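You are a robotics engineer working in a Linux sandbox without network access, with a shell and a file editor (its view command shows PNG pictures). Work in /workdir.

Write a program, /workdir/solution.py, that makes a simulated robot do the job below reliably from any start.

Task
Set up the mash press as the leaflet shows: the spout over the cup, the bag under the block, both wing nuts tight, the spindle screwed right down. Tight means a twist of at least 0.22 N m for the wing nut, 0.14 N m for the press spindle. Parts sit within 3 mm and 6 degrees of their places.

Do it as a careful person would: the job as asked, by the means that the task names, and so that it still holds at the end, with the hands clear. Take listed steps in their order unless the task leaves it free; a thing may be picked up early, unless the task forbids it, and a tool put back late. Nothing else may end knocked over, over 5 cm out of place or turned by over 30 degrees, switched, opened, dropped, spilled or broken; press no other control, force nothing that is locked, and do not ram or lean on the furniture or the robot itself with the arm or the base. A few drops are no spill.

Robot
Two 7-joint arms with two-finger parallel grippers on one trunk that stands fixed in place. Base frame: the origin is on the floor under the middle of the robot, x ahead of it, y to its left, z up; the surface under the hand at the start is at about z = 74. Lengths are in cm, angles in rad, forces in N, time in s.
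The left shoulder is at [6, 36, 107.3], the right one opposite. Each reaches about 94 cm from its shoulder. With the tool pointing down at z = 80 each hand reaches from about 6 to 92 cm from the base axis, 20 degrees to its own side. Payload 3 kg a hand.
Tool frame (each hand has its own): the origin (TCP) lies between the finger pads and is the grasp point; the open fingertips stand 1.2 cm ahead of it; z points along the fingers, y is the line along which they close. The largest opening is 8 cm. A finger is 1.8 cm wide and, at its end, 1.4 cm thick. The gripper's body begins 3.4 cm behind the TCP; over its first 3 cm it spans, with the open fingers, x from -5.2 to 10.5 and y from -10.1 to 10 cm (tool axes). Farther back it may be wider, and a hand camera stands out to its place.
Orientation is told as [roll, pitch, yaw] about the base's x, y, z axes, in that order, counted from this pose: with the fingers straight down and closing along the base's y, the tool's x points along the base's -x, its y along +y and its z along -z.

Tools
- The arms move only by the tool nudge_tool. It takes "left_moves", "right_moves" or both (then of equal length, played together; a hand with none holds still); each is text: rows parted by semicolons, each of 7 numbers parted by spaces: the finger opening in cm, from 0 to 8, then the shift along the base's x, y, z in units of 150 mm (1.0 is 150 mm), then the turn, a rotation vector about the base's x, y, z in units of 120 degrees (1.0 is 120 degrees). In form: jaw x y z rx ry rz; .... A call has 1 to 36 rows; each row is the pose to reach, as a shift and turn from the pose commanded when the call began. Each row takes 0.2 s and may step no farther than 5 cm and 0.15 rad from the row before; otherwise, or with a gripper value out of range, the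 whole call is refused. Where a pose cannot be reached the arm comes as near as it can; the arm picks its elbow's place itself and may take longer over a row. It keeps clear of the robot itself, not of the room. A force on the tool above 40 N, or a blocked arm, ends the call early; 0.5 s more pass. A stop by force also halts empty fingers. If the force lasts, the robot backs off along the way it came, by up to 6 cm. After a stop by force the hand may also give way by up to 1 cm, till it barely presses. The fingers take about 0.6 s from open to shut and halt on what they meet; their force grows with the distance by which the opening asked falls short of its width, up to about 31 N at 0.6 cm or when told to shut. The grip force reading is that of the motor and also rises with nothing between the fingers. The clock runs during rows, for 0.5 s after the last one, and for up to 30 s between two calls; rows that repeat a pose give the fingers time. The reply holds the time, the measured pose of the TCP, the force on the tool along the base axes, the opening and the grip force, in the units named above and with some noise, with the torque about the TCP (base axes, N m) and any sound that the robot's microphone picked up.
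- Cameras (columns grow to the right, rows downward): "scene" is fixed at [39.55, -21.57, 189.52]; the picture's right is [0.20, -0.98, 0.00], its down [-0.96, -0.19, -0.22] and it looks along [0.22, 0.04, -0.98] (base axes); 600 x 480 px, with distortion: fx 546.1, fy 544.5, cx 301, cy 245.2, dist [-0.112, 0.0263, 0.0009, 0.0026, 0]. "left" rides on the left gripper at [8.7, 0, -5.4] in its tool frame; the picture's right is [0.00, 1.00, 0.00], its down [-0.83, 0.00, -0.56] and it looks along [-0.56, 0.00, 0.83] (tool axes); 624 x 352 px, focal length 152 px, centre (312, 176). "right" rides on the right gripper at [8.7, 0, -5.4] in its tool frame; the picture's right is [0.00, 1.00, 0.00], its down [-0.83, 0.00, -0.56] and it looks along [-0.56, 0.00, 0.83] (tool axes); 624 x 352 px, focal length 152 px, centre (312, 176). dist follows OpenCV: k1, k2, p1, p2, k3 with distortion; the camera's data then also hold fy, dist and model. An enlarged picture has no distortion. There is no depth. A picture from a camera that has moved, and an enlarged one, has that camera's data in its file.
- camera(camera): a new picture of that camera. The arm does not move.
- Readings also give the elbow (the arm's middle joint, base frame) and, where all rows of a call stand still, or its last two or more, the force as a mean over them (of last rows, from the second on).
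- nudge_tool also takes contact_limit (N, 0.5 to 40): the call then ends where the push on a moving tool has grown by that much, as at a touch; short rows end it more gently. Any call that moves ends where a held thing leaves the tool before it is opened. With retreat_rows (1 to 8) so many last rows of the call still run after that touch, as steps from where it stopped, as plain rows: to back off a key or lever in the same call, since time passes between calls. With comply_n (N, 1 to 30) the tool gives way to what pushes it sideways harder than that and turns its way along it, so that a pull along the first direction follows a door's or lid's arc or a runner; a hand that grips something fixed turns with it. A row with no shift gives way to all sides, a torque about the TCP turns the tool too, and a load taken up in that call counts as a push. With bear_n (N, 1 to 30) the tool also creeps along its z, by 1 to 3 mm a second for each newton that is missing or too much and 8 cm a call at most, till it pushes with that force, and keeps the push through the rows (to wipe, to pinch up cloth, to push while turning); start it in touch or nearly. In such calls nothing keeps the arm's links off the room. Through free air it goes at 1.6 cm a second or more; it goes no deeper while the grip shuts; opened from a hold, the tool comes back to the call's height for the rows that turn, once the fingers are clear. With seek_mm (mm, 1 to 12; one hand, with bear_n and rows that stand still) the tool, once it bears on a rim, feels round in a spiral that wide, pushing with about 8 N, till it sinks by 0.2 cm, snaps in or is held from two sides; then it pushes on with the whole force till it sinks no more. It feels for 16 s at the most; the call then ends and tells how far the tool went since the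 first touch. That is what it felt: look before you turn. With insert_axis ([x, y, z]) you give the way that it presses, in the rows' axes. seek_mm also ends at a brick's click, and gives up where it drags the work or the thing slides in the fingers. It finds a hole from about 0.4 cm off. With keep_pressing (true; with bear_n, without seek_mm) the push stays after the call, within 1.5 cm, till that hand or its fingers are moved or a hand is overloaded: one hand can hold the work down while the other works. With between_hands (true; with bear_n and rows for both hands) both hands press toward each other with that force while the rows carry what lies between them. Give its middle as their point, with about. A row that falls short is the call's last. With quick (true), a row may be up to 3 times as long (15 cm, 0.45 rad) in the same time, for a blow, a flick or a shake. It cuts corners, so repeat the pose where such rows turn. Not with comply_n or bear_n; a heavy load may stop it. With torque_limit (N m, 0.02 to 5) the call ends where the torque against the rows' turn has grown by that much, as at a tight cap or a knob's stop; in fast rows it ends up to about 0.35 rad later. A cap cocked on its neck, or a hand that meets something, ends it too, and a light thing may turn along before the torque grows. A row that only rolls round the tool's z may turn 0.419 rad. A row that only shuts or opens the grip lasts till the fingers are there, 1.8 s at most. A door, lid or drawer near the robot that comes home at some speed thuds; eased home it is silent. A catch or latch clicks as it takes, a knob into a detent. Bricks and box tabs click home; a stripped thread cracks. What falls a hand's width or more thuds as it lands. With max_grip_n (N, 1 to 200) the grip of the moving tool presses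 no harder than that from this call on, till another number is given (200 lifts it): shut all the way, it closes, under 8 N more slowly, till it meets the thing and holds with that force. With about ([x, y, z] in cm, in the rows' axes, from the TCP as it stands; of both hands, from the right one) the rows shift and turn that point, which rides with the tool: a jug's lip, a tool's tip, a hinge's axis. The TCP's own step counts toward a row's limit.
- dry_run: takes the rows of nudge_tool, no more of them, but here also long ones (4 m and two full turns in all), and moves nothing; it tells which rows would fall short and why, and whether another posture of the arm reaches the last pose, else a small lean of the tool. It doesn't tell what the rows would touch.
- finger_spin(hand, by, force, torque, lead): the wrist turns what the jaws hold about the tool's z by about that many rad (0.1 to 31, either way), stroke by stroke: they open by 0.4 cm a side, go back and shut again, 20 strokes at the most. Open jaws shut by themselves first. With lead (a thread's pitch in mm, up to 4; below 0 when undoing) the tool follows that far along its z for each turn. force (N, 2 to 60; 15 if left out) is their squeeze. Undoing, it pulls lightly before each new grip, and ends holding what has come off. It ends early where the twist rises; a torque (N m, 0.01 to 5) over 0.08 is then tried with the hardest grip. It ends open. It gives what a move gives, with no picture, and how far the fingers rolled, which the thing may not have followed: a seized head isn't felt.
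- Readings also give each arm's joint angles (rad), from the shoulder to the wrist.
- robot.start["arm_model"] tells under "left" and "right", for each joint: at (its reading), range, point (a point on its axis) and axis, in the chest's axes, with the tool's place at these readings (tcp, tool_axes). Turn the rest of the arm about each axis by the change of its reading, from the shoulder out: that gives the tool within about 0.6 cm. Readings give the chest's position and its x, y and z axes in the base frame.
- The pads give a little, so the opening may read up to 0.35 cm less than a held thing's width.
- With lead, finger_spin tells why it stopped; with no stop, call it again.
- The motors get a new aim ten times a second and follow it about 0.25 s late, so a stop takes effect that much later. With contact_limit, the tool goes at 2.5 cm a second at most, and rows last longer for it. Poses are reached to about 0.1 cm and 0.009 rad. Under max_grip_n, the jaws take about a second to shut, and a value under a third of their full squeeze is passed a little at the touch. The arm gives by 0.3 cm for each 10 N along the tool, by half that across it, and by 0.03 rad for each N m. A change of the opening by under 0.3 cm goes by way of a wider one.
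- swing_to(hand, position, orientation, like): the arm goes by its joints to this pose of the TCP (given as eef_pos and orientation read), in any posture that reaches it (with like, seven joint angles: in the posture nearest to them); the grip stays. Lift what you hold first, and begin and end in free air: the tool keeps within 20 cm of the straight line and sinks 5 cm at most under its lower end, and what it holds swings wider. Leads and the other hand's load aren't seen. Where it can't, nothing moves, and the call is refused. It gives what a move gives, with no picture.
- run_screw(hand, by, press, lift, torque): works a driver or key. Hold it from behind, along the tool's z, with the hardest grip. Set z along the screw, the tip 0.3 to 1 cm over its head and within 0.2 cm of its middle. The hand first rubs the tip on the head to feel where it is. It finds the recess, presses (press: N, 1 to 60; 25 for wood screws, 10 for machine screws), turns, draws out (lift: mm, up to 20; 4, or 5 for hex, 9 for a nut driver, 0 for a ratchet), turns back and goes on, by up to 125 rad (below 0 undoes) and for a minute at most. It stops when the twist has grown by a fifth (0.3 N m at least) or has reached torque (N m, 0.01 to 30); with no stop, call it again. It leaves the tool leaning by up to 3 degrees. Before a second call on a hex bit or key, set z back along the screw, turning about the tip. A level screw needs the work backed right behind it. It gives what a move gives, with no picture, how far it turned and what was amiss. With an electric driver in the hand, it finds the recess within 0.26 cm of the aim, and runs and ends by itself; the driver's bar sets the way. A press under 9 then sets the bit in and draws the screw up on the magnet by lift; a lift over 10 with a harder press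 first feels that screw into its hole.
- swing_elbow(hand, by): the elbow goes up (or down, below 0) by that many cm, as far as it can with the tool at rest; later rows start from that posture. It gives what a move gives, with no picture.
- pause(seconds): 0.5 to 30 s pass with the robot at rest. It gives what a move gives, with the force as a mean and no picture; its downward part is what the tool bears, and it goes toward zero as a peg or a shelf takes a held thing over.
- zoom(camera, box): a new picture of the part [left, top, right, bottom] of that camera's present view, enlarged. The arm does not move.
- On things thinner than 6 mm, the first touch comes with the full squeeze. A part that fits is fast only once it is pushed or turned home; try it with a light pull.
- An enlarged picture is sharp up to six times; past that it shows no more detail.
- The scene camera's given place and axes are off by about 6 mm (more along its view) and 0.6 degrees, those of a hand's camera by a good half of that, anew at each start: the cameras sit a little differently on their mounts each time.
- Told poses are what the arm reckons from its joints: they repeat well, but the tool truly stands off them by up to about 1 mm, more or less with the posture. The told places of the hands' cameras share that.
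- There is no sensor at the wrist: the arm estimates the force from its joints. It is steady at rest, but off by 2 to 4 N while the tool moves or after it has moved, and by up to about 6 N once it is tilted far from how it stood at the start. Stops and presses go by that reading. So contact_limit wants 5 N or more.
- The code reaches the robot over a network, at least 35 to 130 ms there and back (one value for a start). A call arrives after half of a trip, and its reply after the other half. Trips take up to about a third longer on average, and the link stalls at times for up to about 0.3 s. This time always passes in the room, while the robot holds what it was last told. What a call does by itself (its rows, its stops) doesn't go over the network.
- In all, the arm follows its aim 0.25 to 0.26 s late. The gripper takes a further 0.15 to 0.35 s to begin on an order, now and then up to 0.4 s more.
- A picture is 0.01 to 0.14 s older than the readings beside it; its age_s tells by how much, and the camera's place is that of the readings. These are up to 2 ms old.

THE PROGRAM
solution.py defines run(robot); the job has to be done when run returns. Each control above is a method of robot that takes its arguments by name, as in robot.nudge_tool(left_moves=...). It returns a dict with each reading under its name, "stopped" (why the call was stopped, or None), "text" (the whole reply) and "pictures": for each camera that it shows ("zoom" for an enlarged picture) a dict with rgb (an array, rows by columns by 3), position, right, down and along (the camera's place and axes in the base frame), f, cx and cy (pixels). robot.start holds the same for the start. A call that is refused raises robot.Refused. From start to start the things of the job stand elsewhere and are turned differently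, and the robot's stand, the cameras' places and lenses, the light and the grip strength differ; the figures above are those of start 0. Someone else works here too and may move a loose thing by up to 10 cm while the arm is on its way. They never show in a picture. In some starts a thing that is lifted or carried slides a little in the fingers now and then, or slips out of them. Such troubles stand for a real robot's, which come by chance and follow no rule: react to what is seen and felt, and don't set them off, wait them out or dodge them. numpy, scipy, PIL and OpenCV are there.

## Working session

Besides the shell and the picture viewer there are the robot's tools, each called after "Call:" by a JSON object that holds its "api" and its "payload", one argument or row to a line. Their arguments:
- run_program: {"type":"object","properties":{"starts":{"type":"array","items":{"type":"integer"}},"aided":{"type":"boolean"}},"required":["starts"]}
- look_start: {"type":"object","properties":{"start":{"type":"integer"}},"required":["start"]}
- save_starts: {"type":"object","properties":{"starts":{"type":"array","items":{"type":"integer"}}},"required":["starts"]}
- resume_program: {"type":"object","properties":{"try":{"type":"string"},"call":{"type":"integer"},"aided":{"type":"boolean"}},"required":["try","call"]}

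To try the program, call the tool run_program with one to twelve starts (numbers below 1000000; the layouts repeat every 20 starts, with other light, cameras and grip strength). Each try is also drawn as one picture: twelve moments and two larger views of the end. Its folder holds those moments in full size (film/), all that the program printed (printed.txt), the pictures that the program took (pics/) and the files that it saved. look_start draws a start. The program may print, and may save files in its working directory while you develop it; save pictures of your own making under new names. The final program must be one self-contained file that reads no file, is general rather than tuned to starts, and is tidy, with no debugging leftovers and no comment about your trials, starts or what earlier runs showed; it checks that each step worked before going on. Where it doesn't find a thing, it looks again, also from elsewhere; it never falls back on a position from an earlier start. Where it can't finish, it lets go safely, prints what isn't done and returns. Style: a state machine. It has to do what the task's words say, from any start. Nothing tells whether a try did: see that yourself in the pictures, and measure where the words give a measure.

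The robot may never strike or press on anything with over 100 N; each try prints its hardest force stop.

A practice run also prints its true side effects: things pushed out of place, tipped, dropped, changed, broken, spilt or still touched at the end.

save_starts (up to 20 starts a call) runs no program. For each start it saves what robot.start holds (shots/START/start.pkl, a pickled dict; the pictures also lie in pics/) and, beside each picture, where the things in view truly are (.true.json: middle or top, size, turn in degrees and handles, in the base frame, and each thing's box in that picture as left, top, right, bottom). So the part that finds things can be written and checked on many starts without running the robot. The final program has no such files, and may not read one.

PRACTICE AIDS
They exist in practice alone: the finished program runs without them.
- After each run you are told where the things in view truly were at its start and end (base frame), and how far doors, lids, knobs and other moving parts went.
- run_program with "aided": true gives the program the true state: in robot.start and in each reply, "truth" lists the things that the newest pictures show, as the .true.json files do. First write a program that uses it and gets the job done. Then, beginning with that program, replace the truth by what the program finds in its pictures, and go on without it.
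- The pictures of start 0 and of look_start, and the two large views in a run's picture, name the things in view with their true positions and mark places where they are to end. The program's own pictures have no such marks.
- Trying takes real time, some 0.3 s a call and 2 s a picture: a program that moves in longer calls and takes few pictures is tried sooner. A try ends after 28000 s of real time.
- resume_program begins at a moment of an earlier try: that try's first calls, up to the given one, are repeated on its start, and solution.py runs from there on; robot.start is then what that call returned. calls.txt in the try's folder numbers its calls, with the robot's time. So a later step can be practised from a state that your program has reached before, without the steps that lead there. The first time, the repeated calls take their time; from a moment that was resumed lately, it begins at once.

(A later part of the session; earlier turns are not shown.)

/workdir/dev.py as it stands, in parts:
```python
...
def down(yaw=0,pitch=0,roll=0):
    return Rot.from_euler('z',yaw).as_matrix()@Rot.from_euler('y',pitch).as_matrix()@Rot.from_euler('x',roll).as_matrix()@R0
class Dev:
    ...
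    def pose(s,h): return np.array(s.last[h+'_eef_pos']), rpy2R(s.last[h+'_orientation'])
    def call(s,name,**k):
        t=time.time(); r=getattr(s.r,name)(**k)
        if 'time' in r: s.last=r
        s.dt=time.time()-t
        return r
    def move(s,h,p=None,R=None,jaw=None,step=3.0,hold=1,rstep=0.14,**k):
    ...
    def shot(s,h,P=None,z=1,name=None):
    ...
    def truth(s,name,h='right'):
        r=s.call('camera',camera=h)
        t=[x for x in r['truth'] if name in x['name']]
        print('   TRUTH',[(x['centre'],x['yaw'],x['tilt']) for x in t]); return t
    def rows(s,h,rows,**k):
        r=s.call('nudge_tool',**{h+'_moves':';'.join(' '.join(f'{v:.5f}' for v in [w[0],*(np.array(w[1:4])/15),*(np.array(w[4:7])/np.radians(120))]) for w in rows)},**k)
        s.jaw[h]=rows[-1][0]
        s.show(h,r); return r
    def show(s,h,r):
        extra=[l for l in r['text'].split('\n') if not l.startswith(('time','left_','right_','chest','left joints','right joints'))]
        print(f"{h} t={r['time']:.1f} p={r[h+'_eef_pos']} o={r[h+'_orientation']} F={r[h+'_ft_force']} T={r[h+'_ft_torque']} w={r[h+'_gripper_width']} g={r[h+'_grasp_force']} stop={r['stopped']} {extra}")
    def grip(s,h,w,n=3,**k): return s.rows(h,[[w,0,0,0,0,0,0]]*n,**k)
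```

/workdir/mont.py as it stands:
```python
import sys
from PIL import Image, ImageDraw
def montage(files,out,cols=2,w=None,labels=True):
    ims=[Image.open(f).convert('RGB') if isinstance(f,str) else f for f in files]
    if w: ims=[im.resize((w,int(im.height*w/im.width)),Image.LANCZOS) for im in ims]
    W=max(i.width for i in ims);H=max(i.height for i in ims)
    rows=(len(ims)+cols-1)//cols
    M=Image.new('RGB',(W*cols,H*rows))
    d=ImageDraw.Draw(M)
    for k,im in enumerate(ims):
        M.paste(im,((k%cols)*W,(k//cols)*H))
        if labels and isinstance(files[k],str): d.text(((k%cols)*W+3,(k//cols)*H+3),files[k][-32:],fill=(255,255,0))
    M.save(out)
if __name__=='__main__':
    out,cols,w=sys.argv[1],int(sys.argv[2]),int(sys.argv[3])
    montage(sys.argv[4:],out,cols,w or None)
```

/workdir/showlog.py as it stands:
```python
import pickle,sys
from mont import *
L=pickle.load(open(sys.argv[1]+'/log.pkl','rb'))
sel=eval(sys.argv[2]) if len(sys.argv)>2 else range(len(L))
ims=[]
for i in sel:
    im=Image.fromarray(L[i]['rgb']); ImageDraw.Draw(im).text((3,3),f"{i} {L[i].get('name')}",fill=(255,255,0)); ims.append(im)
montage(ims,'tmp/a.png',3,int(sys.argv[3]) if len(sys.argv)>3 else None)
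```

```bash
cd /workdir; python3 showlog.py runs/012_start0 "[0,1,2,3,4]"; tail -30 runs/012_start0/calls.txt
```

```text
95 154.8 s nudge_tool
96 156.0 s nudge_tool
97 158.2 s nudge_tool
98 158.2 s camera
99 158.3 s camera
100 161.9 s nudge_tool
101 162.2 s camera
102 163.3 s pause
103 164.4 s nudge_tool
104 166.1 s nudge_tool
105 168.1 s nudge_tool
106 170.4 s nudge_tool
107 170.5 s zoom
108 171.8 s nudge_tool
109 173.6 s nudge_tool
110 174.7 s nudge_tool
111 177.1 s nudge_tool
112 177.2 s zoom
113 177.3 s camera
114 180.5 s nudge_tool
115 182.3 s nudge_tool
116 182.4 s zoom
117 182.5 s camera
118 184.4 s nudge_tool
119 184.5 s zoom
120 184.6 s camera
121 186.4 s nudge_tool
122 189.0 s nudge_tool
123 189.1 s zoom
124 189.2 s camera
```

View /workdir/tmp/a.png

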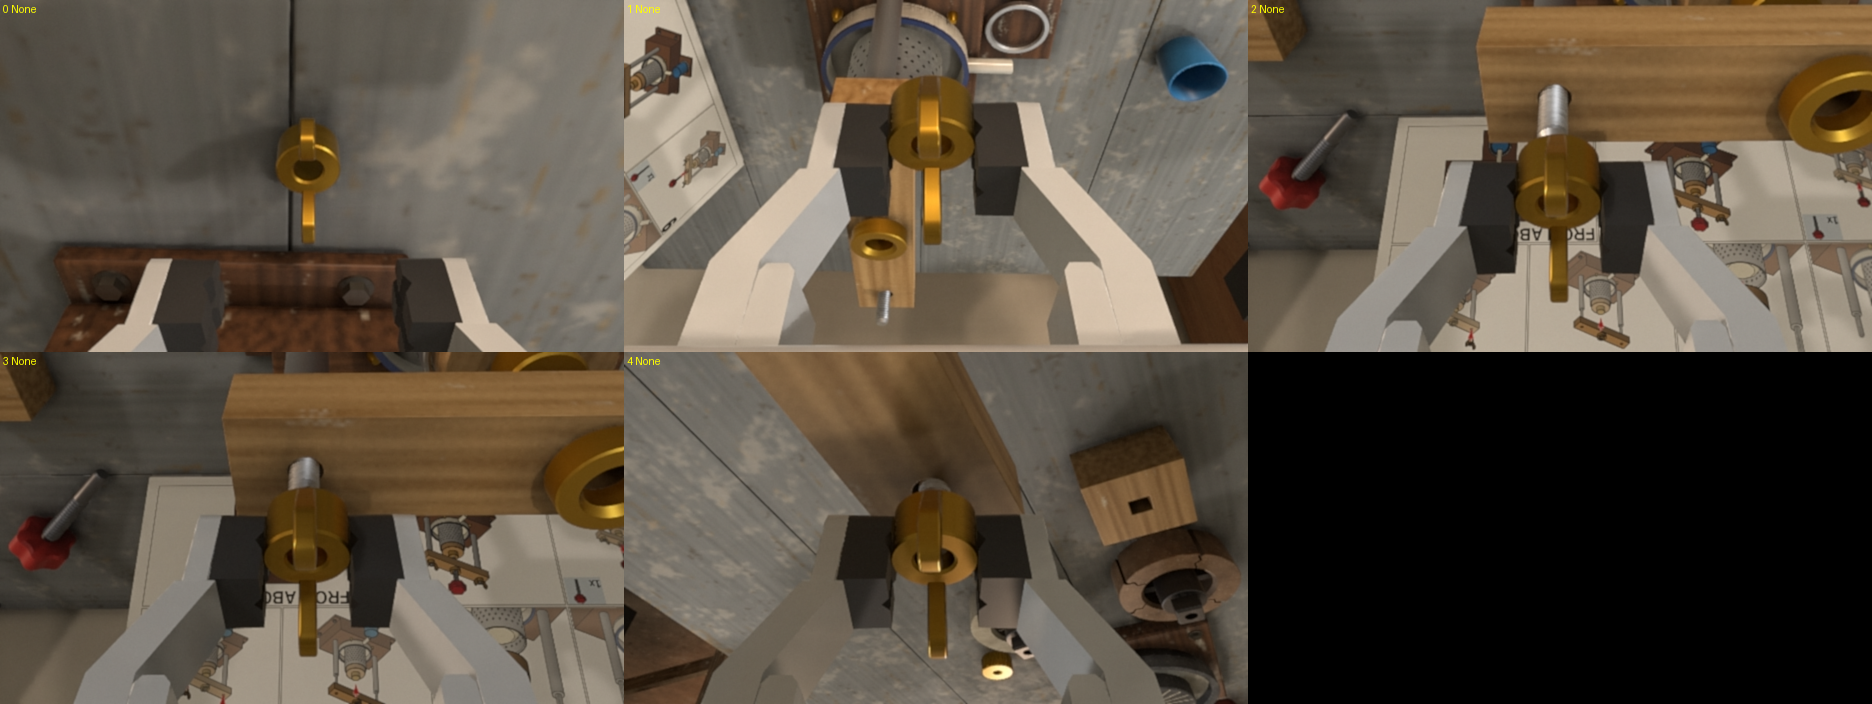

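```bash
cd /workdir; cat > solution.py <<'EOF'
import sys; sys.path.insert(0,'/workdir')
from dev import *
def run(robot):
    d=Dev(robot); H='right'
    d.last=robot.pause(seconds=0.5)
    p,R=d.pose(H)
    d.grip(H,6,1); d.truth('nut')
    S=np.array([72.2,-21.9])
    t=d.truth('nut')[0]
    d.move(H,[*S,94.3],down(np.radians(t['yaw'])))
    d.shot(H,[*S,93],3)
    d.grip(H,0,1); d.truth('nut')
    for i in range(3):
        r=d.call('finger_spin',hand=H,by=6.28,force=20,torque=0.3,lead=1.25); d.show(H,r)
        d.shot(H,[*S,93],3); d.truth('nut')
EOF
```

```text
(no output)
```

Call:
{"api": "resume_program", "payload": {
  "try": "012_start0",
  "call": 124,
  "aided": true
}}

```text
start 0: the program ran to its end; ended at 300 s after 17 calls; force stops 0; side effects: none; picture: runs/013_start0/film.png
truly, at the start (base frame, cm): drip cup middle [55.3, -14.2, 75.8], turned -124.0 degrees; drip pan middle [48.5, 3.6, 75.0], turned -102.0 degrees; perforated barrel middle [73.6, 9.4, 77.3], turned -120.0 degrees; cassava mash bag middle [86.4, 17.8, 76.6], turned -116.0 degrees; pressing block middle [80.3, -33.4, 75.8], turned -52.0 degrees; cross beam middle [56.5, -31.0, 75.4], turned -66.0 degrees; wing nut middle [69.5, -30.9, 75.2], turned -88.0 degrees; wing nut middle [64.6, -44.7, 75.2], turned 72.0 degrees; press spindle middle [92.8, -42.0, 75.5], turned 46.0 degrees
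truly, at the end (base frame, cm): drip cup middle [46.6, -10.7, 75.8], turned -129.0 degrees; drip pan middle [70.3, -13.9, 79.5], turned -91.0 degrees; perforated barrel middle [72.0, -13.8, 82.2], turned -120.0 degrees; pressing block middle [72.0, -13.8, 86.4], turned -11.0 degrees; cross beam middle [72.0, -13.9, 91.4], turned -90.0 degrees; wing nut middle [72.1, -21.8, 93.8], turned 1.0 degrees; wing nut middle [64.6, -44.7, 75.2], turned 72.0 degrees; press spindle middle [92.8, -42.0, 75.5], turned 46.0 degrees; spindle holder middle [78.1, -43.5, 75.8], turned -90.0 degrees; leaflet middle [99.4, -14.0, 87.3], turned -90.0 degrees; cracked millstone middle [79.1, -57.5, 76.5], turned -90.0 degrees; new millstone middle [64.6, -57.5, 76.5], turned -80.0 degrees
right t=191.9 p=[72.07, -22.08, 94.31] o=[0.002, -0.002, -2.004] F=[0.3, 0.1, 1.0] T=[0.01, 0.23, 0.0] w=6.03 g=0.1 stop=None []
   TRUTH [([72.1, -21.8, 93.9], 67.0, 0), ([64.6, -44.7, 75.2], 72.0, 0)]
   TRUTH [([72.1, -21.8, 93.9], 67.0, 0), ([64.6, -44.7, 75.2], 72.0, 0)]
right t=194.4 rt=2.5 p=[ 72.09 -21.89  94.16] err=[-0.11  0.01 -0.14] rerr=[ 0.004 -0.003  2.622] F=[-0.8, 0.8, 0.4] T=[-0.06, 0.2, 0.02] w=6.03 g=0.1 stop=None pics=[]
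zoom (352, 624, 3) 456.4 rt=1.2
right t=195.9 p=[72.13, -21.94, 94.17] o=[-0.004, 0.0, -2.492] F=[1.5, -1.3, -0.6] T=[-0.04, 0.19, 0.01] w=1.83 g=30.9 stop=None []
   TRUTH [([72.1, -21.8, 93.9], 67.0, 0), ([64.6, -44.7, 75.2], 72.0, 0)]
right t=241.5 p=[72.13, -21.96, 94.1] o=[0.003, 0.012, 0.658] F=[0.8, 0.0, -0.3] T=[0.01, 0.21, 0.02] w=4.93 g=0.1 stop=None ['fingers rolled: 6.283', 'strokes: 4']
zoom (352, 624, 3) 456.4 rt=1.6
   TRUTH [([72.1, -21.8, 93.8], 74.0, 0), ([64.6, -44.7, 75.2], 72.0, 0)]
right t=270.7 p=[72.13, -21.97, 94.02] o=[0.014, 0.016, 0.658] F=[0.3, -0.5, -0.4] T=[-0.03, 0.08, -0.01] w=2.93 g=0.0 stop=None ['fingers rolled: 6.283', 'strokes: 4']
zoom (352, 624, 3) 456.4 rt=1.6
   TRUTH [([72.1, -21.8, 93.8], 1.0, 0), ([64.6, -44.7, 75.2], 72.0, 0)]
right t=299.3 p=[72.12, -21.99, 93.87] o=[0.01, 0.016, 0.656] F=[0.7, 1.1, 0.6] T=[-0.02, 0.2, -0.14] w=2.93 g=0.0 stop=None ['fingers rolled: 6.283', 'strokes: 4']
zoom (352, 624, 3) 453.9 rt=1.4
   TRUTH [([72.1, -21.8, 93.8], 1.0, 0), ([64.6, -44.7, 75.2], 72.0, 0)]
```

```bash
cd /workdir; python3 showlog.py runs/013_start0 "[0,1,2,3]"
```

```text
(no output)
```

View /workdir/tmp/a.png

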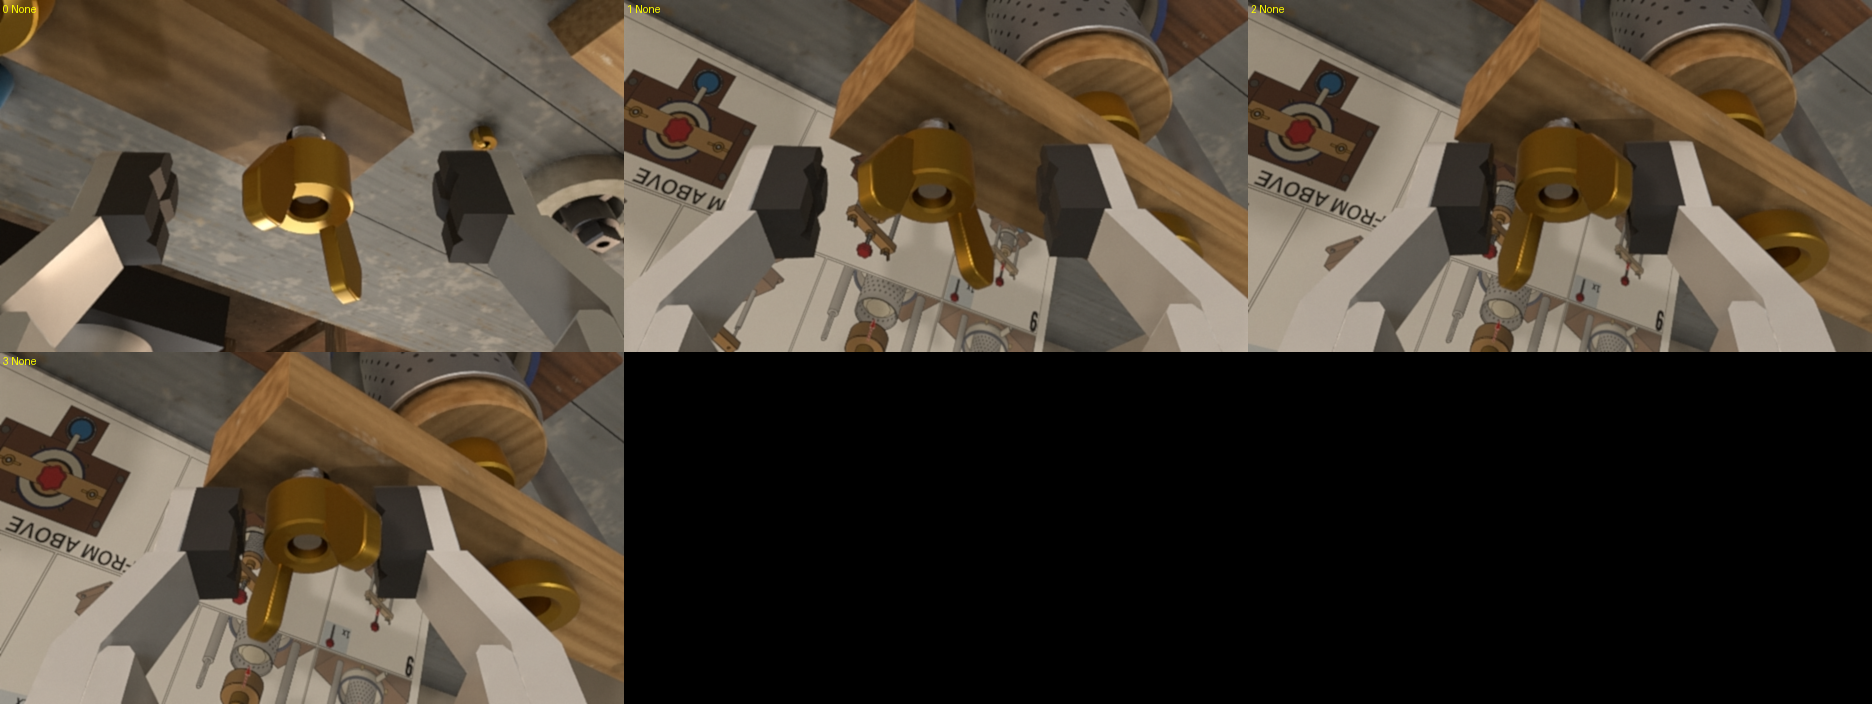

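```bash
cd /workdir; cat >> dev.py <<'EOF'
def yaw_of(R):
    x=-R[:,0]; return np.arctan2(x[1],x[0])
EOF
cat > solution.py <<'EOF'
import sys; sys.path.insert(0,'/workdir')
from dev import *
def run(robot):
    d=Dev(robot); H='right'
    d.last=robot.pause(seconds=0.5)
    d.grip(H,6,1)
    S=np.array([72.15,-21.92])
    d.move(H,[*S,94.2],down(1.9)); d.move(H,[*S,94.2],down(np.pi))
    z=94.2
    for i in range(16):
        d.grip(H,0,1)
        r=d.rows(H,[[0,0,0,-0.0625*k/9,0,0,-np.pi*k/9] for k in range(1,10)],torque_limit=0.25)
        d.truth('nut')
        if r['stopped']: 
            d.show(H,d.call('pause',seconds=1.0))
            break
        r=d.rows(H,[[5.5,0,0,0,0,0,0]]+[[5.5,0,0,0,0,0,np.pi*k/8] for k in range(1,9)])
    d.shot(H,[*S,93],3)
EOF
```

```text
(no output)
```

Call:
{"api": "resume_program", "payload": {
  "try": "013_start0",
  "call": 141,
  "aided": true
}}

```text
start 0: the program ran to its end; ended at 377 s after 45 calls; force stops 0; side effects: mp nut0 is still touched; picture: runs/014_start0/film.png
truly, at the start (base frame, cm): drip cup middle [55.3, -14.2, 75.8], turned -124.0 degrees; drip pan middle [48.5, 3.6, 75.0], turned -102.0 degrees; perforated barrel middle [73.6, 9.4, 77.3], turned -120.0 degrees; cassava mash bag middle [86.4, 17.8, 76.6], turned -116.0 degrees; pressing block middle [80.3, -33.4, 75.8], turned -52.0 degrees; cross beam middle [56.5, -31.0, 75.4], turned -66.0 degrees; wing nut middle [69.5, -30.9, 75.2], turned -88.0 degrees; wing nut middle [64.6, -44.7, 75.2], turned 72.0 degrees; press spindle middle [92.8, -42.0, 75.5], turned 46.0 degrees
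truly, at the end (base frame, cm): drip cup middle [46.6, -10.7, 75.8], turned -129.0 degrees; drip pan middle [70.3, -13.9, 79.5], turned -91.0 degrees; perforated barrel middle [72.0, -13.8, 82.2], turned -120.0 degrees; pressing block middle [72.0, -13.8, 86.4], turned -11.0 degrees; cross beam middle [72.0, -13.9, 91.4], turned -90.0 degrees; wing nut middle [72.1, -21.8, 93.2], turned 47.0 degrees; wing nut middle [64.6, -44.7, 75.2], turned 72.0 degrees; press spindle middle [92.8, -42.0, 75.5], turned 46.0 degrees; spindle holder middle [78.1, -43.5, 75.8], turned -90.0 degrees; leaflet middle [99.4, -14.0, 87.3], turned -90.0 degrees; cracked millstone middle [79.1, -57.5, 76.5], turned -90.0 degrees; new millstone middle [64.6, -57.5, 76.5], turned -80.0 degrees
0.07] w=1.8 g=30.8 stop=None []
right t=346.7 p=[72.11, -21.95, 93.91] o=[-0.002, -0.007, 0.001] F=[-1.3, 1.3, -0.4] T=[-0.16, 0.03, -0.03] w=1.8 g=30.9 stop=None []
   TRUTH [([72.1, -21.8, 93.4], 1.0, 0), ([64.6, -44.7, 75.2], 72.0, 0)]
right t=349.6 p=[72.11, -21.94, 93.9] o=[-0.002, 0.0, -3.133] F=[-0.7, 0.1, -0.9] T=[-0.06, -0.06, -0.04] w=5.51 g=0.1 stop=None []
right t=351.2 p=[72.12, -21.94, 93.89] o=[-0.002, -0.002, -3.137] F=[-0.5, 0.1, -0.6] T=[-0.12, -0.03, -0.04] w=1.8 g=30.9 stop=None []
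right t=354.0 p=[72.1, -21.97, 93.84] o=[0.0, -0.002, -0.001] F=[-1.0, 0.8, 0.1] T=[0.06, 0.03, -0.1] w=1.8 g=31.3 stop=None []
   TRUTH [([72.1, -21.8, 93.3], -179.0, 0), ([64.6, -44.7, 75.2], 72.0, 0)]
right t=357.1 p=[72.09, -21.89, 93.82] o=[-0.005, -0.002, -3.131] F=[0.2, 0.5, -0.6] T=[-0.04, 0.11, -0.08] w=5.51 g=0.1 stop=None []
right t=358.6 p=[72.11, -21.95, 93.81] o=[-0.005, -0.001, -3.138] F=[-0.5, -1.1, 0.5] T=[0.01, 0.14, -0.09] w=1.8 g=31.3 stop=None []
right t=361.1 p=[72.13, -21.96, 93.76] o=[0.0, -0.002, 0.0] F=[-0.2, 0.8, -1.2] T=[-0.03, 0.14, -0.01] w=1.8 g=30.8 stop=None []
   TRUTH [([72.1, -21.8, 93.3], 1.0, 0), ([64.6, -44.7, 75.2], 72.0, 0)]
right t=364.2 p=[72.14, -21.98, 93.81] o=[0.002, -0.002, -3.135] F=[0.7, 0.8, -1.1] T=[-0.13, 0.12, -0.05] w=5.51 g=0.0 stop=None []
right t=365.8 p=[72.13, -21.95, 93.79] o=[0.002, -0.004, -3.14] F=[0.2, 0.1, -1.3] T=[-0.06, 0.0, -0.01] w=1.8 g=30.6 stop=None []
right t=368.2 p=[72.12, -21.97, 93.74] o=[0.0, -0.007, -0.002] F=[0.8, 1.1, 0.2] T=[-0.18, -0.03, -0.02] w=1.8 g=31.1 stop=None []
   TRUTH [([72.1, -21.8, 93.2], -179.0, 0), ([64.6, -44.7, 75.2], 72.0, 0)]
right t=371.1 p=[72.11, -21.96, 93.68] o=[-0.003, 0.0, -3.131] F=[-0.6, 0.2, -0.5] T=[-0.21, 0.09, -0.02] w=5.51 g=0.1 stop=None []
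right t=372.5 p=[72.11, -21.93, 93.66] o=[-0.004, 0.0, -3.14] F=[-0.8, 2.2, 0.4] T=[-0.27, 0.05, 0.0] w=1.8 g=31.5 stop=None []
right t=375.1 p=[72.11, -21.94, 93.64] o=[0.001, -0.005, 0.253] F=[0.4, 0.5, -0.2] T=[-0.13, 0.15, -0.1] w=1.8 g=30.9 stop=stopped in row 9 (right hand): the torque grew by the amount asked; the commanded pose is now the measured one ['stopped in row 9 (right hand): the torque grew by the amount asked; the commanded pose is now the measured one']
   TRUTH [([72.1, -21.8, 93.2], 47.0, 0), ([64.6, -44.7, 75.2], 72.0, 0)]
right t=376.8 p=[72.11, -21.94, 93.64] o=[0.001, -0.005, 0.255] F=[-0.7, -0.2, -1.1] T=[0.01, 0.08, -0.15] w=1.8 g=30.9 stop=None []
zoom (352, 624, 3) 453.9 rt=0.8
```

```bash
cd /workdir; cut -c1-200 runs/014_start0/printed.txt; python3 showlog.py runs/014_start0 "[0]"
```

```text
right t=301.8 p=[72.12, -21.96, 93.88] o=[0.01, 0.016, 0.656] F=[0.8, 1.3, 0.4] T=[-0.06, 0.22, -0.1] w=6.03 g=0.0 stop=None []
right t=304.4 rt=2.1 p=[ 72.2  -21.93  94.18] err=[ 0.05 -0.01 -0.02] rerr=[-0.006 -0.    -0.003] F=[0.2, 0.4, -1.2] T=[-0.17, 0.05, -0.01] w=6.03 g=0.1 stop=None pics=[]
right t=307.0 rt=2.4 p=[ 72.07 -21.97  94.23] err=[-0.08 -0.05  0.03] rerr=[ 0.     0.002 -0.   ] F=[0.1, 0.3, -0.6] T=[0.07, 0.03, -0.03] w=6.03 g=0.1 stop=None pics=[]
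right t=308.6 p=[72.08, -21.93, 94.22] o=[0.0, -0.002, -3.142] F=[0.0, 1.7, -0.4] T=[0.05, 0.0, 0.02] w=1.8 g=30.5 stop=None []
right t=311.0 p=[72.16, -21.97, 94.17] o=[0.002, -0.003, -0.002] F=[-0.2, 0.0, -0.5] T=[0.03, 0.15, -0.03] w=1.8 g=31.4 stop=None []
   TRUTH [([72.1, -21.8, 93.7], -179.0, 0), ([64.6, -44.7, 75.2], 72.0, 0)]
right t=313.9 p=[72.18, -21.96, 94.17] o=[-0.003, -0.002, -3.135] F=[-0.2, -0.2, -0.7] T=[0.04, 0.14, 0.03] w=5.51 g=0.0 stop=None []
right t=315.3 p=[72.17, -21.96, 94.13] o=[0.0, 0.0, -3.136] F=[-1.2, -0.6, -0.7] T=[0.08, 0.02, 0.11] w=1.8 g=31.2 stop=None []
right t=317.8 p=[72.09, -21.96, 94.08] o=[0.0, -0.007, 0.002] F=[-0.5, 1.6, -1.2] T=[0.07, 0.06, 0.05] w=1.8 g=30.6 stop=None []
   TRUTH [([72.1, -21.8, 93.7], 1.0, 0), ([64.6, -44.7, 75.2], 72.0, 0)]
right t=320.7 p=[72.12, -21.91, 94.12] o=[-0.003, -0.007, -3.133] F=[0.5, -0.3, -1.2] T=[0.08, 0.1, 0.02] w=5.51 g=0.2 stop=None []
right t=322.1 p=[72.16, -21.95, 94.14] o=[-0.003, -0.005, -3.142] F=[0.6, 1.1, -1.1] T=[-0.11, 0.08, -0.01] w=1.8 g=30.9 stop=None []
right t=324.9 p=[72.07, -21.97, 94.11] o=[0.002, -0.005, 0.002] F=[0.5, 0.6, -0.5] T=[-0.01, 0.06, 0.01] w=1.8 g=31.0 stop=None []
   TRUTH [([72.1, -21.8, 93.6], -179.0, 0), ([64.6, -44.7, 75.2], 72.0, 0)]
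right t=327.8 p=[72.13, -21.96, 94.07] o=[-0.002, 0.0, -3.133] F=[0.8, 1.0, -1.1] T=[-0.15, 0.15, -0.03] w=5.51 g=0.1 stop=None []
right t=329.4 p=[72.13, -21.95, 94.05] o=[-0.001, 0.0, -3.138] F=[0.4, 0.9, -0.6] T=[-0.02, 0.11, -0.04] w=1.8 g=31.3 stop=None []
right t=331.8 p=[72.11, -21.96, 93.99] o=[-0.002, -0.007, -0.002] F=[-0.1, 0.6, -0.6] T=[0.02, 0.07, 0.03] w=1.8 g=30.6 stop=None []
   TRUTH [([72.1, -21.8, 93.5], 1.0, 0), ([64.6, -44.7, 75.2], 72.0, 0)]
right t=334.7 p=[72.16, -21.96, 94.06] o=[0.004, -0.002, -3.134] F=[-0.1, 0.9, -0.5] T=[-0.26, -0.06, -0.02] w=5.51 g=0.2 stop=None []
right t=336.6 p=[72.14, -21.94, 94.0] o=[0.002, -0.002, -3.14] F=[-0.5, -0.1, -0.3] T=[-0.1, -0.01, -0.04] w=1.8 g=31.2 stop=None []
right t=339.4 p=[72.1, -21.95, 93.95] o=[-0.002, -0.003, -0.002] F=[-0.6, -1.2, -1.1] T=[0.29, 0.07, -0.16] w=1.8 g=30.9 stop=None []
   TRUTH [([72.1, -21.8, 93.5], -179.0, 0), ([64.6, -44.7, 75.2], 72.0, 0)]
right t=342.3 p=[72.1, -21.94, 93.94] o=[-0.005, -0.002, -3.129] F=[-0.6, 0.4, -1.2] T=[-0.09, 0.08, 0.01] w=5.51 g=0.1 stop=None []
right t=343.9 p=[72.1, -21.94, 93.96] o=[-0.002, 0.0, -3.136] F=[0.7, 0.3, -1.2] T=[-0.17, 0.32, -0.07] w=1.8 g=30.8 stop=None []
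right t=346.7 p=[72.11, -21.95, 93.91] o=[-0.002, -0.007, 0.001] F=[-1.3, 1.3, -0.4] T=[-0.16, 0.03, -0.03] w=1.8 g=30.9 stop=None []
   TRUTH [([72.1, -21.8, 93.4], 1.0, 0), ([64.6, -44.7, 75.2], 72.0, 0)]
right t=349.6 p=[72.11, -21.94, 93.9] o=[-0.002, 0.0, -3.133] F=[-0.7, 0.1, -0.9] T=[-0.06, -0.06, -0.04] w=5.51 g=0.1 stop=None []
right t=351.2 p=[72.12, -21.94, 93.89] o=[-0.002, -0.002, -3.137] F=[-0.5, 0.1, -0.6] T=[-0.12, -0.03, -0.04] w=1.8 g=30.9 stop=None []
right t=354.0 p=[72.1, -21.97, 93.84] o=[0.0, -0.002, -0.001] F=[-1.0, 0.8, 0.1] T=[0.06, 0.03, -0.1] w=1.8 g=31.3 stop=None []
   TRUTH [([72.1, -21.8, 93.3], -179.0, 0), ([64.6, -44.7, 75.2], 72.0, 0)]
right t=357.1 p=[72.09, -21.89, 93.82] o=[-0.005, -0.002, -3.131] F=[0.2, 0.5, -0.6] T=[-0.04, 0.11, -0.08] w=5.51 g=0.1 stop=None []
right t=358.6 p=[72.11, -21.95, 93.81] o=[-0.005, -0.001, -3.138] F=[-0.5, -1.1, 0.5] T=[0.01, 0.14, -0.09] w=1.8 g=31.3 stop=None []
right t=361.1 p=[72.13, -21.96, 93.76] o=[0.0, -0.002, 0.0] F=[-0.2, 0.8, -1.2] T=[-0.03, 0.14, -0.01] w=1.8 g=30.8 stop=None []
   TRUTH [([72.1, -21.8, 93.3], 1.0, 0), ([64.6, -44.7, 75.2], 72.0, 0)]
right t=364.2 p=[72.14, -21.98, 93.81] o=[0.002, -0.002, -3.135] F=[0.7, 0.8, -1.1] T=[-0.13, 0.12, -0.05] w=5.51 g=0.0 stop=None []
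right t=365.8 p=[72.13, -21.95, 93.79] o=[0.002, -0.004, -3.14] F=[0.2, 0.1, -1.3] T=[-0.06, 0.0, -0.01] w=1.8 g=30.6 stop=None []
right t=368.2 p=[72.12, -21.97, 93.74] o=[0.0, -0.007, -0.002] F=[0.8, 1.1, 0.2] T=[-0.18, -0.03, -0.02] w=1.8 g=31.1 stop=None []
   TRUTH [([72.1, -21.8, 93.2], -179.0, 0), ([64.6, -44.7, 75.2], 72.0, 0)]
right t=371.1 p=[72.11, -21.96, 93.68] o=[-0.003, 0.0, -3.131] F=[-0.6, 0.2, -0.5] T=[-0.21, 0.09, -0.02] w=5.51 g=0.1 stop=None []
right t=372.5 p=[72.11, -21.93, 93.66] o=[-0.004, 0.0, -3.14] F=[-0.8, 2.2, 0.4] T=[-0.27, 0.05, 0.0] w=1.8 g=31.5 stop=None []
right t=375.1 p=[72.11, -21.94, 93.64] o=[0.001, -0.005, 0.253] F=[0.4, 0.5, -0.2] T=[-0.13, 0.15, -0.1] w=1.8 g=30.9 stop=stopped in row 9 (right hand): the torque grew by the amount asked; the comma
   TRUTH [([72.1, -21.8, 93.2], 47.0, 0), ([64.6, -44.7, 75.2], 72.0, 0)]
right t=376.8 p=[72.11, -21.94, 93.64] o=[0.001, -0.005, 0.255] F=[-0.7, -0.2, -1.1] T=[0.01, 0.08, -0.15] w=1.8 g=30.9 stop=None []
zoom (352, 624, 3) 453.9 rt=0.8
```

View /workdir/tmp/a.png

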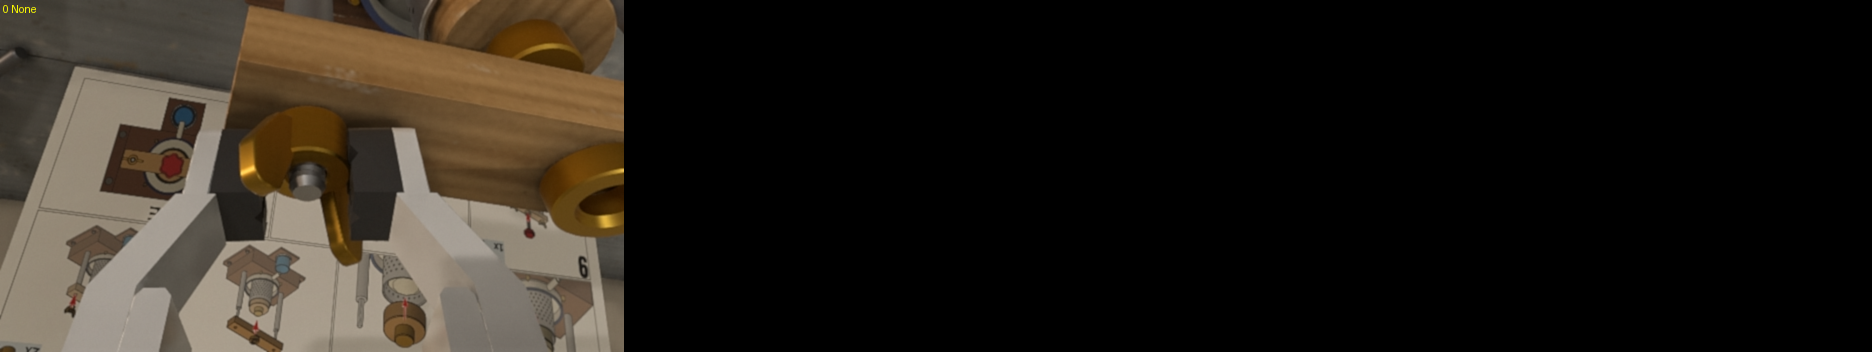

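```bash
cd /workdir
cat > solution.py <<'EOF'
import sys; sys.path.insert(0,'/workdir')
from dev import *
def run(robot):
    d=Dev(robot); H='right'
    d.last=robot.pause(seconds=0.5)
    for i in range(22):
        r=d.rows(H,[[0,0,0,0,0,0,-0.06]]*6)
        t=robot.camera(camera=H)['truth']
        print('    ',[(x['centre'],x['yaw']) for x in t if 'nut' in x['name']][0], round(np.degrees(r['right_orientation'][2]),1))
    print(r['text'])
    d.shot(H,[72.1,-21.9,93],3)
EOF
```

```text
(no output)
```

Call:
{"api": "resume_program", "payload": {
  "try": "014_start0",
  "call": 186,
  "aided": true
}}

```text
start 0: the program ran to its end; ended at 420 s after 46 calls; force stops 0; side effects: mp nut0 is still touched; picture: runs/015_start0/film.png
truly, at the start (base frame, cm): drip cup middle [55.3, -14.2, 75.8], turned -124.0 degrees; drip pan middle [48.5, 3.6, 75.0], turned -102.0 degrees; perforated barrel middle [73.6, 9.4, 77.3], turned -120.0 degrees; cassava mash bag middle [86.4, 17.8, 76.6], turned -116.0 degrees; pressing block middle [80.3, -33.4, 75.8], turned -52.0 degrees; cross beam middle [56.5, -31.0, 75.4], turned -66.0 degrees; wing nut middle [69.5, -30.9, 75.2], turned -88.0 degrees; wing nut middle [64.6, -44.7, 75.2], turned 72.0 degrees; press spindle middle [92.8, -42.0, 75.5], turned 46.0 degrees
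truly, at the end (base frame, cm): drip cup middle [46.6, -10.7, 75.8], turned -129.0 degrees; drip pan middle [70.3, -13.9, 79.5], turned -91.0 degrees; perforated barrel middle [72.0, -13.8, 82.2], turned -120.0 degrees; pressing block middle [72.0, -13.8, 86.4], turned -11.0 degrees; cross beam middle [72.0, -13.9, 91.4], turned -90.0 degrees; wing nut middle [72.1, -21.8, 93.2], turned -5.0 degrees; wing nut middle [64.6, -44.7, 75.2], turned 72.0 degrees; press spindle middle [92.8, -42.0, 75.5], turned 46.0 degrees; spindle holder middle [78.1, -43.5, 75.8], turned -90.0 degrees; leaflet middle [99.4, -14.0, 87.3], turned -90.0 degrees; cracked millstone middle [79.1, -57.5, 76.5], turned -90.0 degrees; new millstone middle [64.6, -57.5, 76.5], turned -80.0 degrees
3, 0.42, 1.07] w=2.06 g=31.1 stop=None []
     ([72.1, -21.8, 93.2], 15.0) -28.0
right t=404.5 p=[72.14, -21.95, 93.63] o=[0.003, -0.005, -0.541] F=[0.1, 0.7, 0.4] T=[-0.23, 0.33, 1.12] w=2.12 g=31.4 stop=None []
     ([72.1, -21.8, 93.2], 13.0) -31.0
right t=406.4 p=[72.14, -21.95, 93.63] o=[0.0, -0.009, -0.6] F=[3.4, 0.5, 0.8] T=[-0.12, 0.4, 1.22] w=2.2 g=31.0 stop=None []
     ([72.1, -21.8, 93.2], 11.0) -34.4
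right t=408.3 p=[72.15, -21.95, 93.63] o=[0.002, -0.005, -0.66] F=[-3.1, -1.0, 2.0] T=[-0.13, 0.24, 1.32] w=2.26 g=30.7 stop=None []
     ([72.1, -21.8, 93.2], 8.0) -37.8
right t=410.2 p=[72.16, -21.95, 93.63] o=[0.002, -0.006, -0.717] F=[0.7, -1.2, 0.9] T=[-0.15, -0.26, 1.32] w=2.35 g=31.4 stop=None []
     ([72.1, -21.8, 93.2], 6.0) -41.1
right t=412.0 p=[72.16, -21.95, 93.63] o=[0.004, -0.005, -0.773] F=[-2.0, -1.1, 0.9] T=[-0.1, 0.36, 1.43] w=2.41 g=30.9 stop=None []
     ([72.1, -21.8, 93.2], 4.0) -44.3
right t=413.9 p=[72.16, -21.95, 93.63] o=[0.003, -0.006, -0.832] F=[-2.1, -0.6, 0.7] T=[0.0, -0.05, 1.67] w=2.49 g=30.5 stop=None []
     ([72.1, -21.8, 93.2], 2.0) -47.7
right t=415.8 p=[72.15, -21.95, 93.63] o=[0.002, -0.01, -0.89] F=[5.2, 0.0, -1.6] T=[0.09, 0.62, 1.7] w=2.58 g=31.3 stop=None []
     ([72.1, -21.8, 93.2], 0.0) -51.0
right t=417.7 p=[72.14, -21.95, 93.63] o=[0.003, -0.009, -0.948] F=[0.0, -1.2, -0.2] T=[0.03, 0.46, 1.7] w=2.67 g=31.4 stop=None []
     ([72.1, -21.8, 93.2], -3.0) -54.3
right t=419.6 p=[72.13, -21.95, 93.63] o=[0.005, -0.007, -1.002] F=[-2.0, -0.2, 0.5] T=[-0.08, -0.12, 1.72] w=2.73 g=30.8 stop=None []
     ([72.1, -21.8, 93.2], -5.0) -57.4
time: 419.6
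left_eef_pos: [40.02, 39.95, 109.98]
left_orientation: [0.0, 0.004, 0.002]
left_ft_force: [0.2, 1.6, 1.7]
left_mean force: [0.14, 1.49, 1.84]
left_ft_torque: [-0.18, 0.22, 0.09]
left_gripper_width: 7.97
left_grasp_force: 0.0
left_joint angles: [0.274, -0.714, -0.337, 2.615, -0.232, 1.225, 0.098]
left_elbow: [-7.49, 42.61, 136.3]
right_eef_pos: [72.13, -21.95, 93.63]
right_orientation: [0.005, -0.007, -1.002]
right_ft_force: [-2.0, -0.2, 0.5]
right_mean force: [0.58, -0.61, 0.28]
right_ft_torque: [-0.08, -0.12, 1.72]
right_gripper_width: 2.73
right_grasp_force: 30.8
right_joint angles: [0.518, 0.552, -0.36, 1.682, 0.223, 0.941, 1.079]
right_elbow: [27.6, -27.09, 130.2]
right joints allow a turn about the tool's z of: [1.222, -5.411]
chest position: [0.01, 0.01, 107.3]
chest axes: [[1.0, 0.0, 0.0], [0.0, 1.0, 0.0], [0.0, 0.0, 1.0]]
zoom (352, 624, 3) 456.4 rt=0.7
```

```bash
cd /workdir; head -30 runs/015_start0/printed.txt | cut -c1-200; python3 showlog.py runs/015_start0 "[0]"
```

```text
right t=379.8 p=[72.11, -21.95, 93.64] o=[0.002, -0.006, 0.199] F=[0.8, 0.5, -1.0] T=[-0.05, 0.1, -0.09] w=1.8 g=31.5 stop=None []
     ([72.1, -21.8, 93.2], 47.0) 11.4
right t=381.7 p=[72.13, -21.95, 93.64] o=[0.002, -0.005, 0.148] F=[-0.6, 0.9, -0.5] T=[-0.22, 0.11, 0.13] w=1.8 g=31.1 stop=None []
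     ([72.1, -21.8, 93.2], 46.0) 8.5
right t=383.6 p=[72.13, -21.95, 93.64] o=[0.0, -0.005, 0.093] F=[1.5, 0.3, -0.2] T=[0.19, 0.0, 0.26] w=1.83 g=31.7 stop=None []
     ([72.1, -21.8, 93.2], 44.0) 5.3
right t=385.5 p=[72.13, -21.95, 93.64] o=[0.0, -0.005, 0.035] F=[-1.3, -0.6, 1.0] T=[-0.05, 0.1, 0.31] w=1.83 g=31.3 stop=None []
     ([72.1, -21.8, 93.2], 40.0) 2.0
right t=387.4 p=[72.13, -21.95, 93.64] o=[0.0, -0.003, -0.023] F=[-2.1, -0.7, 0.1] T=[-0.12, 0.14, 0.53] w=1.83 g=31.2 stop=None []
     ([72.1, -21.8, 93.2], 37.0) -1.3
right t=389.3 p=[72.13, -21.95, 93.64] o=[0.002, -0.007, -0.082] F=[-1.5, -0.4, 1.0] T=[0.0, 0.08, 0.47] w=1.83 g=31.1 stop=None []
     ([72.1, -21.8, 93.2], 34.0) -4.7
right t=391.2 p=[72.13, -21.95, 93.64] o=[0.001, -0.007, -0.14] F=[-0.4, -0.2, 0.0] T=[0.1, -0.13, 0.7] w=1.86 g=31.1 stop=None []
     ([72.1, -21.8, 93.2], 31.0) -8.0
right t=393.1 p=[72.13, -21.95, 93.63] o=[0.002, -0.005, -0.197] F=[1.8, -0.2, -0.3] T=[-0.1, 0.21, 0.87] w=1.86 g=31.1 stop=None []
     ([72.1, -21.8, 93.2], 28.0) -11.3
right t=395.0 p=[72.13, -21.95, 93.63] o=[0.002, -0.005, -0.251] F=[-1.5, 0.5, 0.1] T=[-0.3, 0.43, 0.78] w=1.86 g=31.4 stop=None []
     ([72.1, -21.8, 93.2], 25.0) -14.4
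right t=396.9 p=[72.13, -21.95, 93.63] o=[0.001, -0.005, -0.307] F=[2.1, -0.1, -2.4] T=[-0.06, -0.02, 0.91] w=1.88 g=31.1 stop=None []
     ([72.1, -21.8, 93.2], 23.0) -17.6
right t=398.8 p=[72.13, -21.95, 93.63] o=[0.003, -0.005, -0.368] F=[2.6, -0.9, -0.9] T=[0.12, -0.06, 0.89] w=1.91 g=30.6 stop=None []
     ([72.1, -21.8, 93.2], 20.0) -21.1
right t=400.7 p=[72.14, -21.95, 93.63] o=[0.003, -0.005, -0.426] F=[0.3, -0.7, -0.3] T=[0.12, -0.21, 1.12] w=1.97 g=31.3 stop=None []
     ([72.1, -21.8, 93.2], 17.0) -24.4
right t=402.6 p=[72.14, -21.95, 93.63] o=[0.004, -0.005, -0.488] F=[0.0, 0.3, 0.4] T=[-0.23, 0.42, 1.07] w=2.06 g=31.1 stop=None []
     ([72.1, -21.8, 93.2], 15.0) -28.0
right t=404.5 p=[72.14, -21.95, 93.63] o=[0.003, -0.005, -0.541] F=[0.1, 0.7, 0.4] T=[-0.23, 0.33, 1.12] w=2.12 g=31.4 stop=None []
     ([72.1, -21.8, 93.2], 13.0) -31.0
right t=406.4 p=[72.14, -21.95, 93.63] o=[0.0, -0.009, -0.6] F=[3.4, 0.5, 0.8] T=[-0.12, 0.4, 1.22] w=2.2 g=31.0 stop=None []
     ([72.1, -21.8, 93.2], 11.0) -34.4
```

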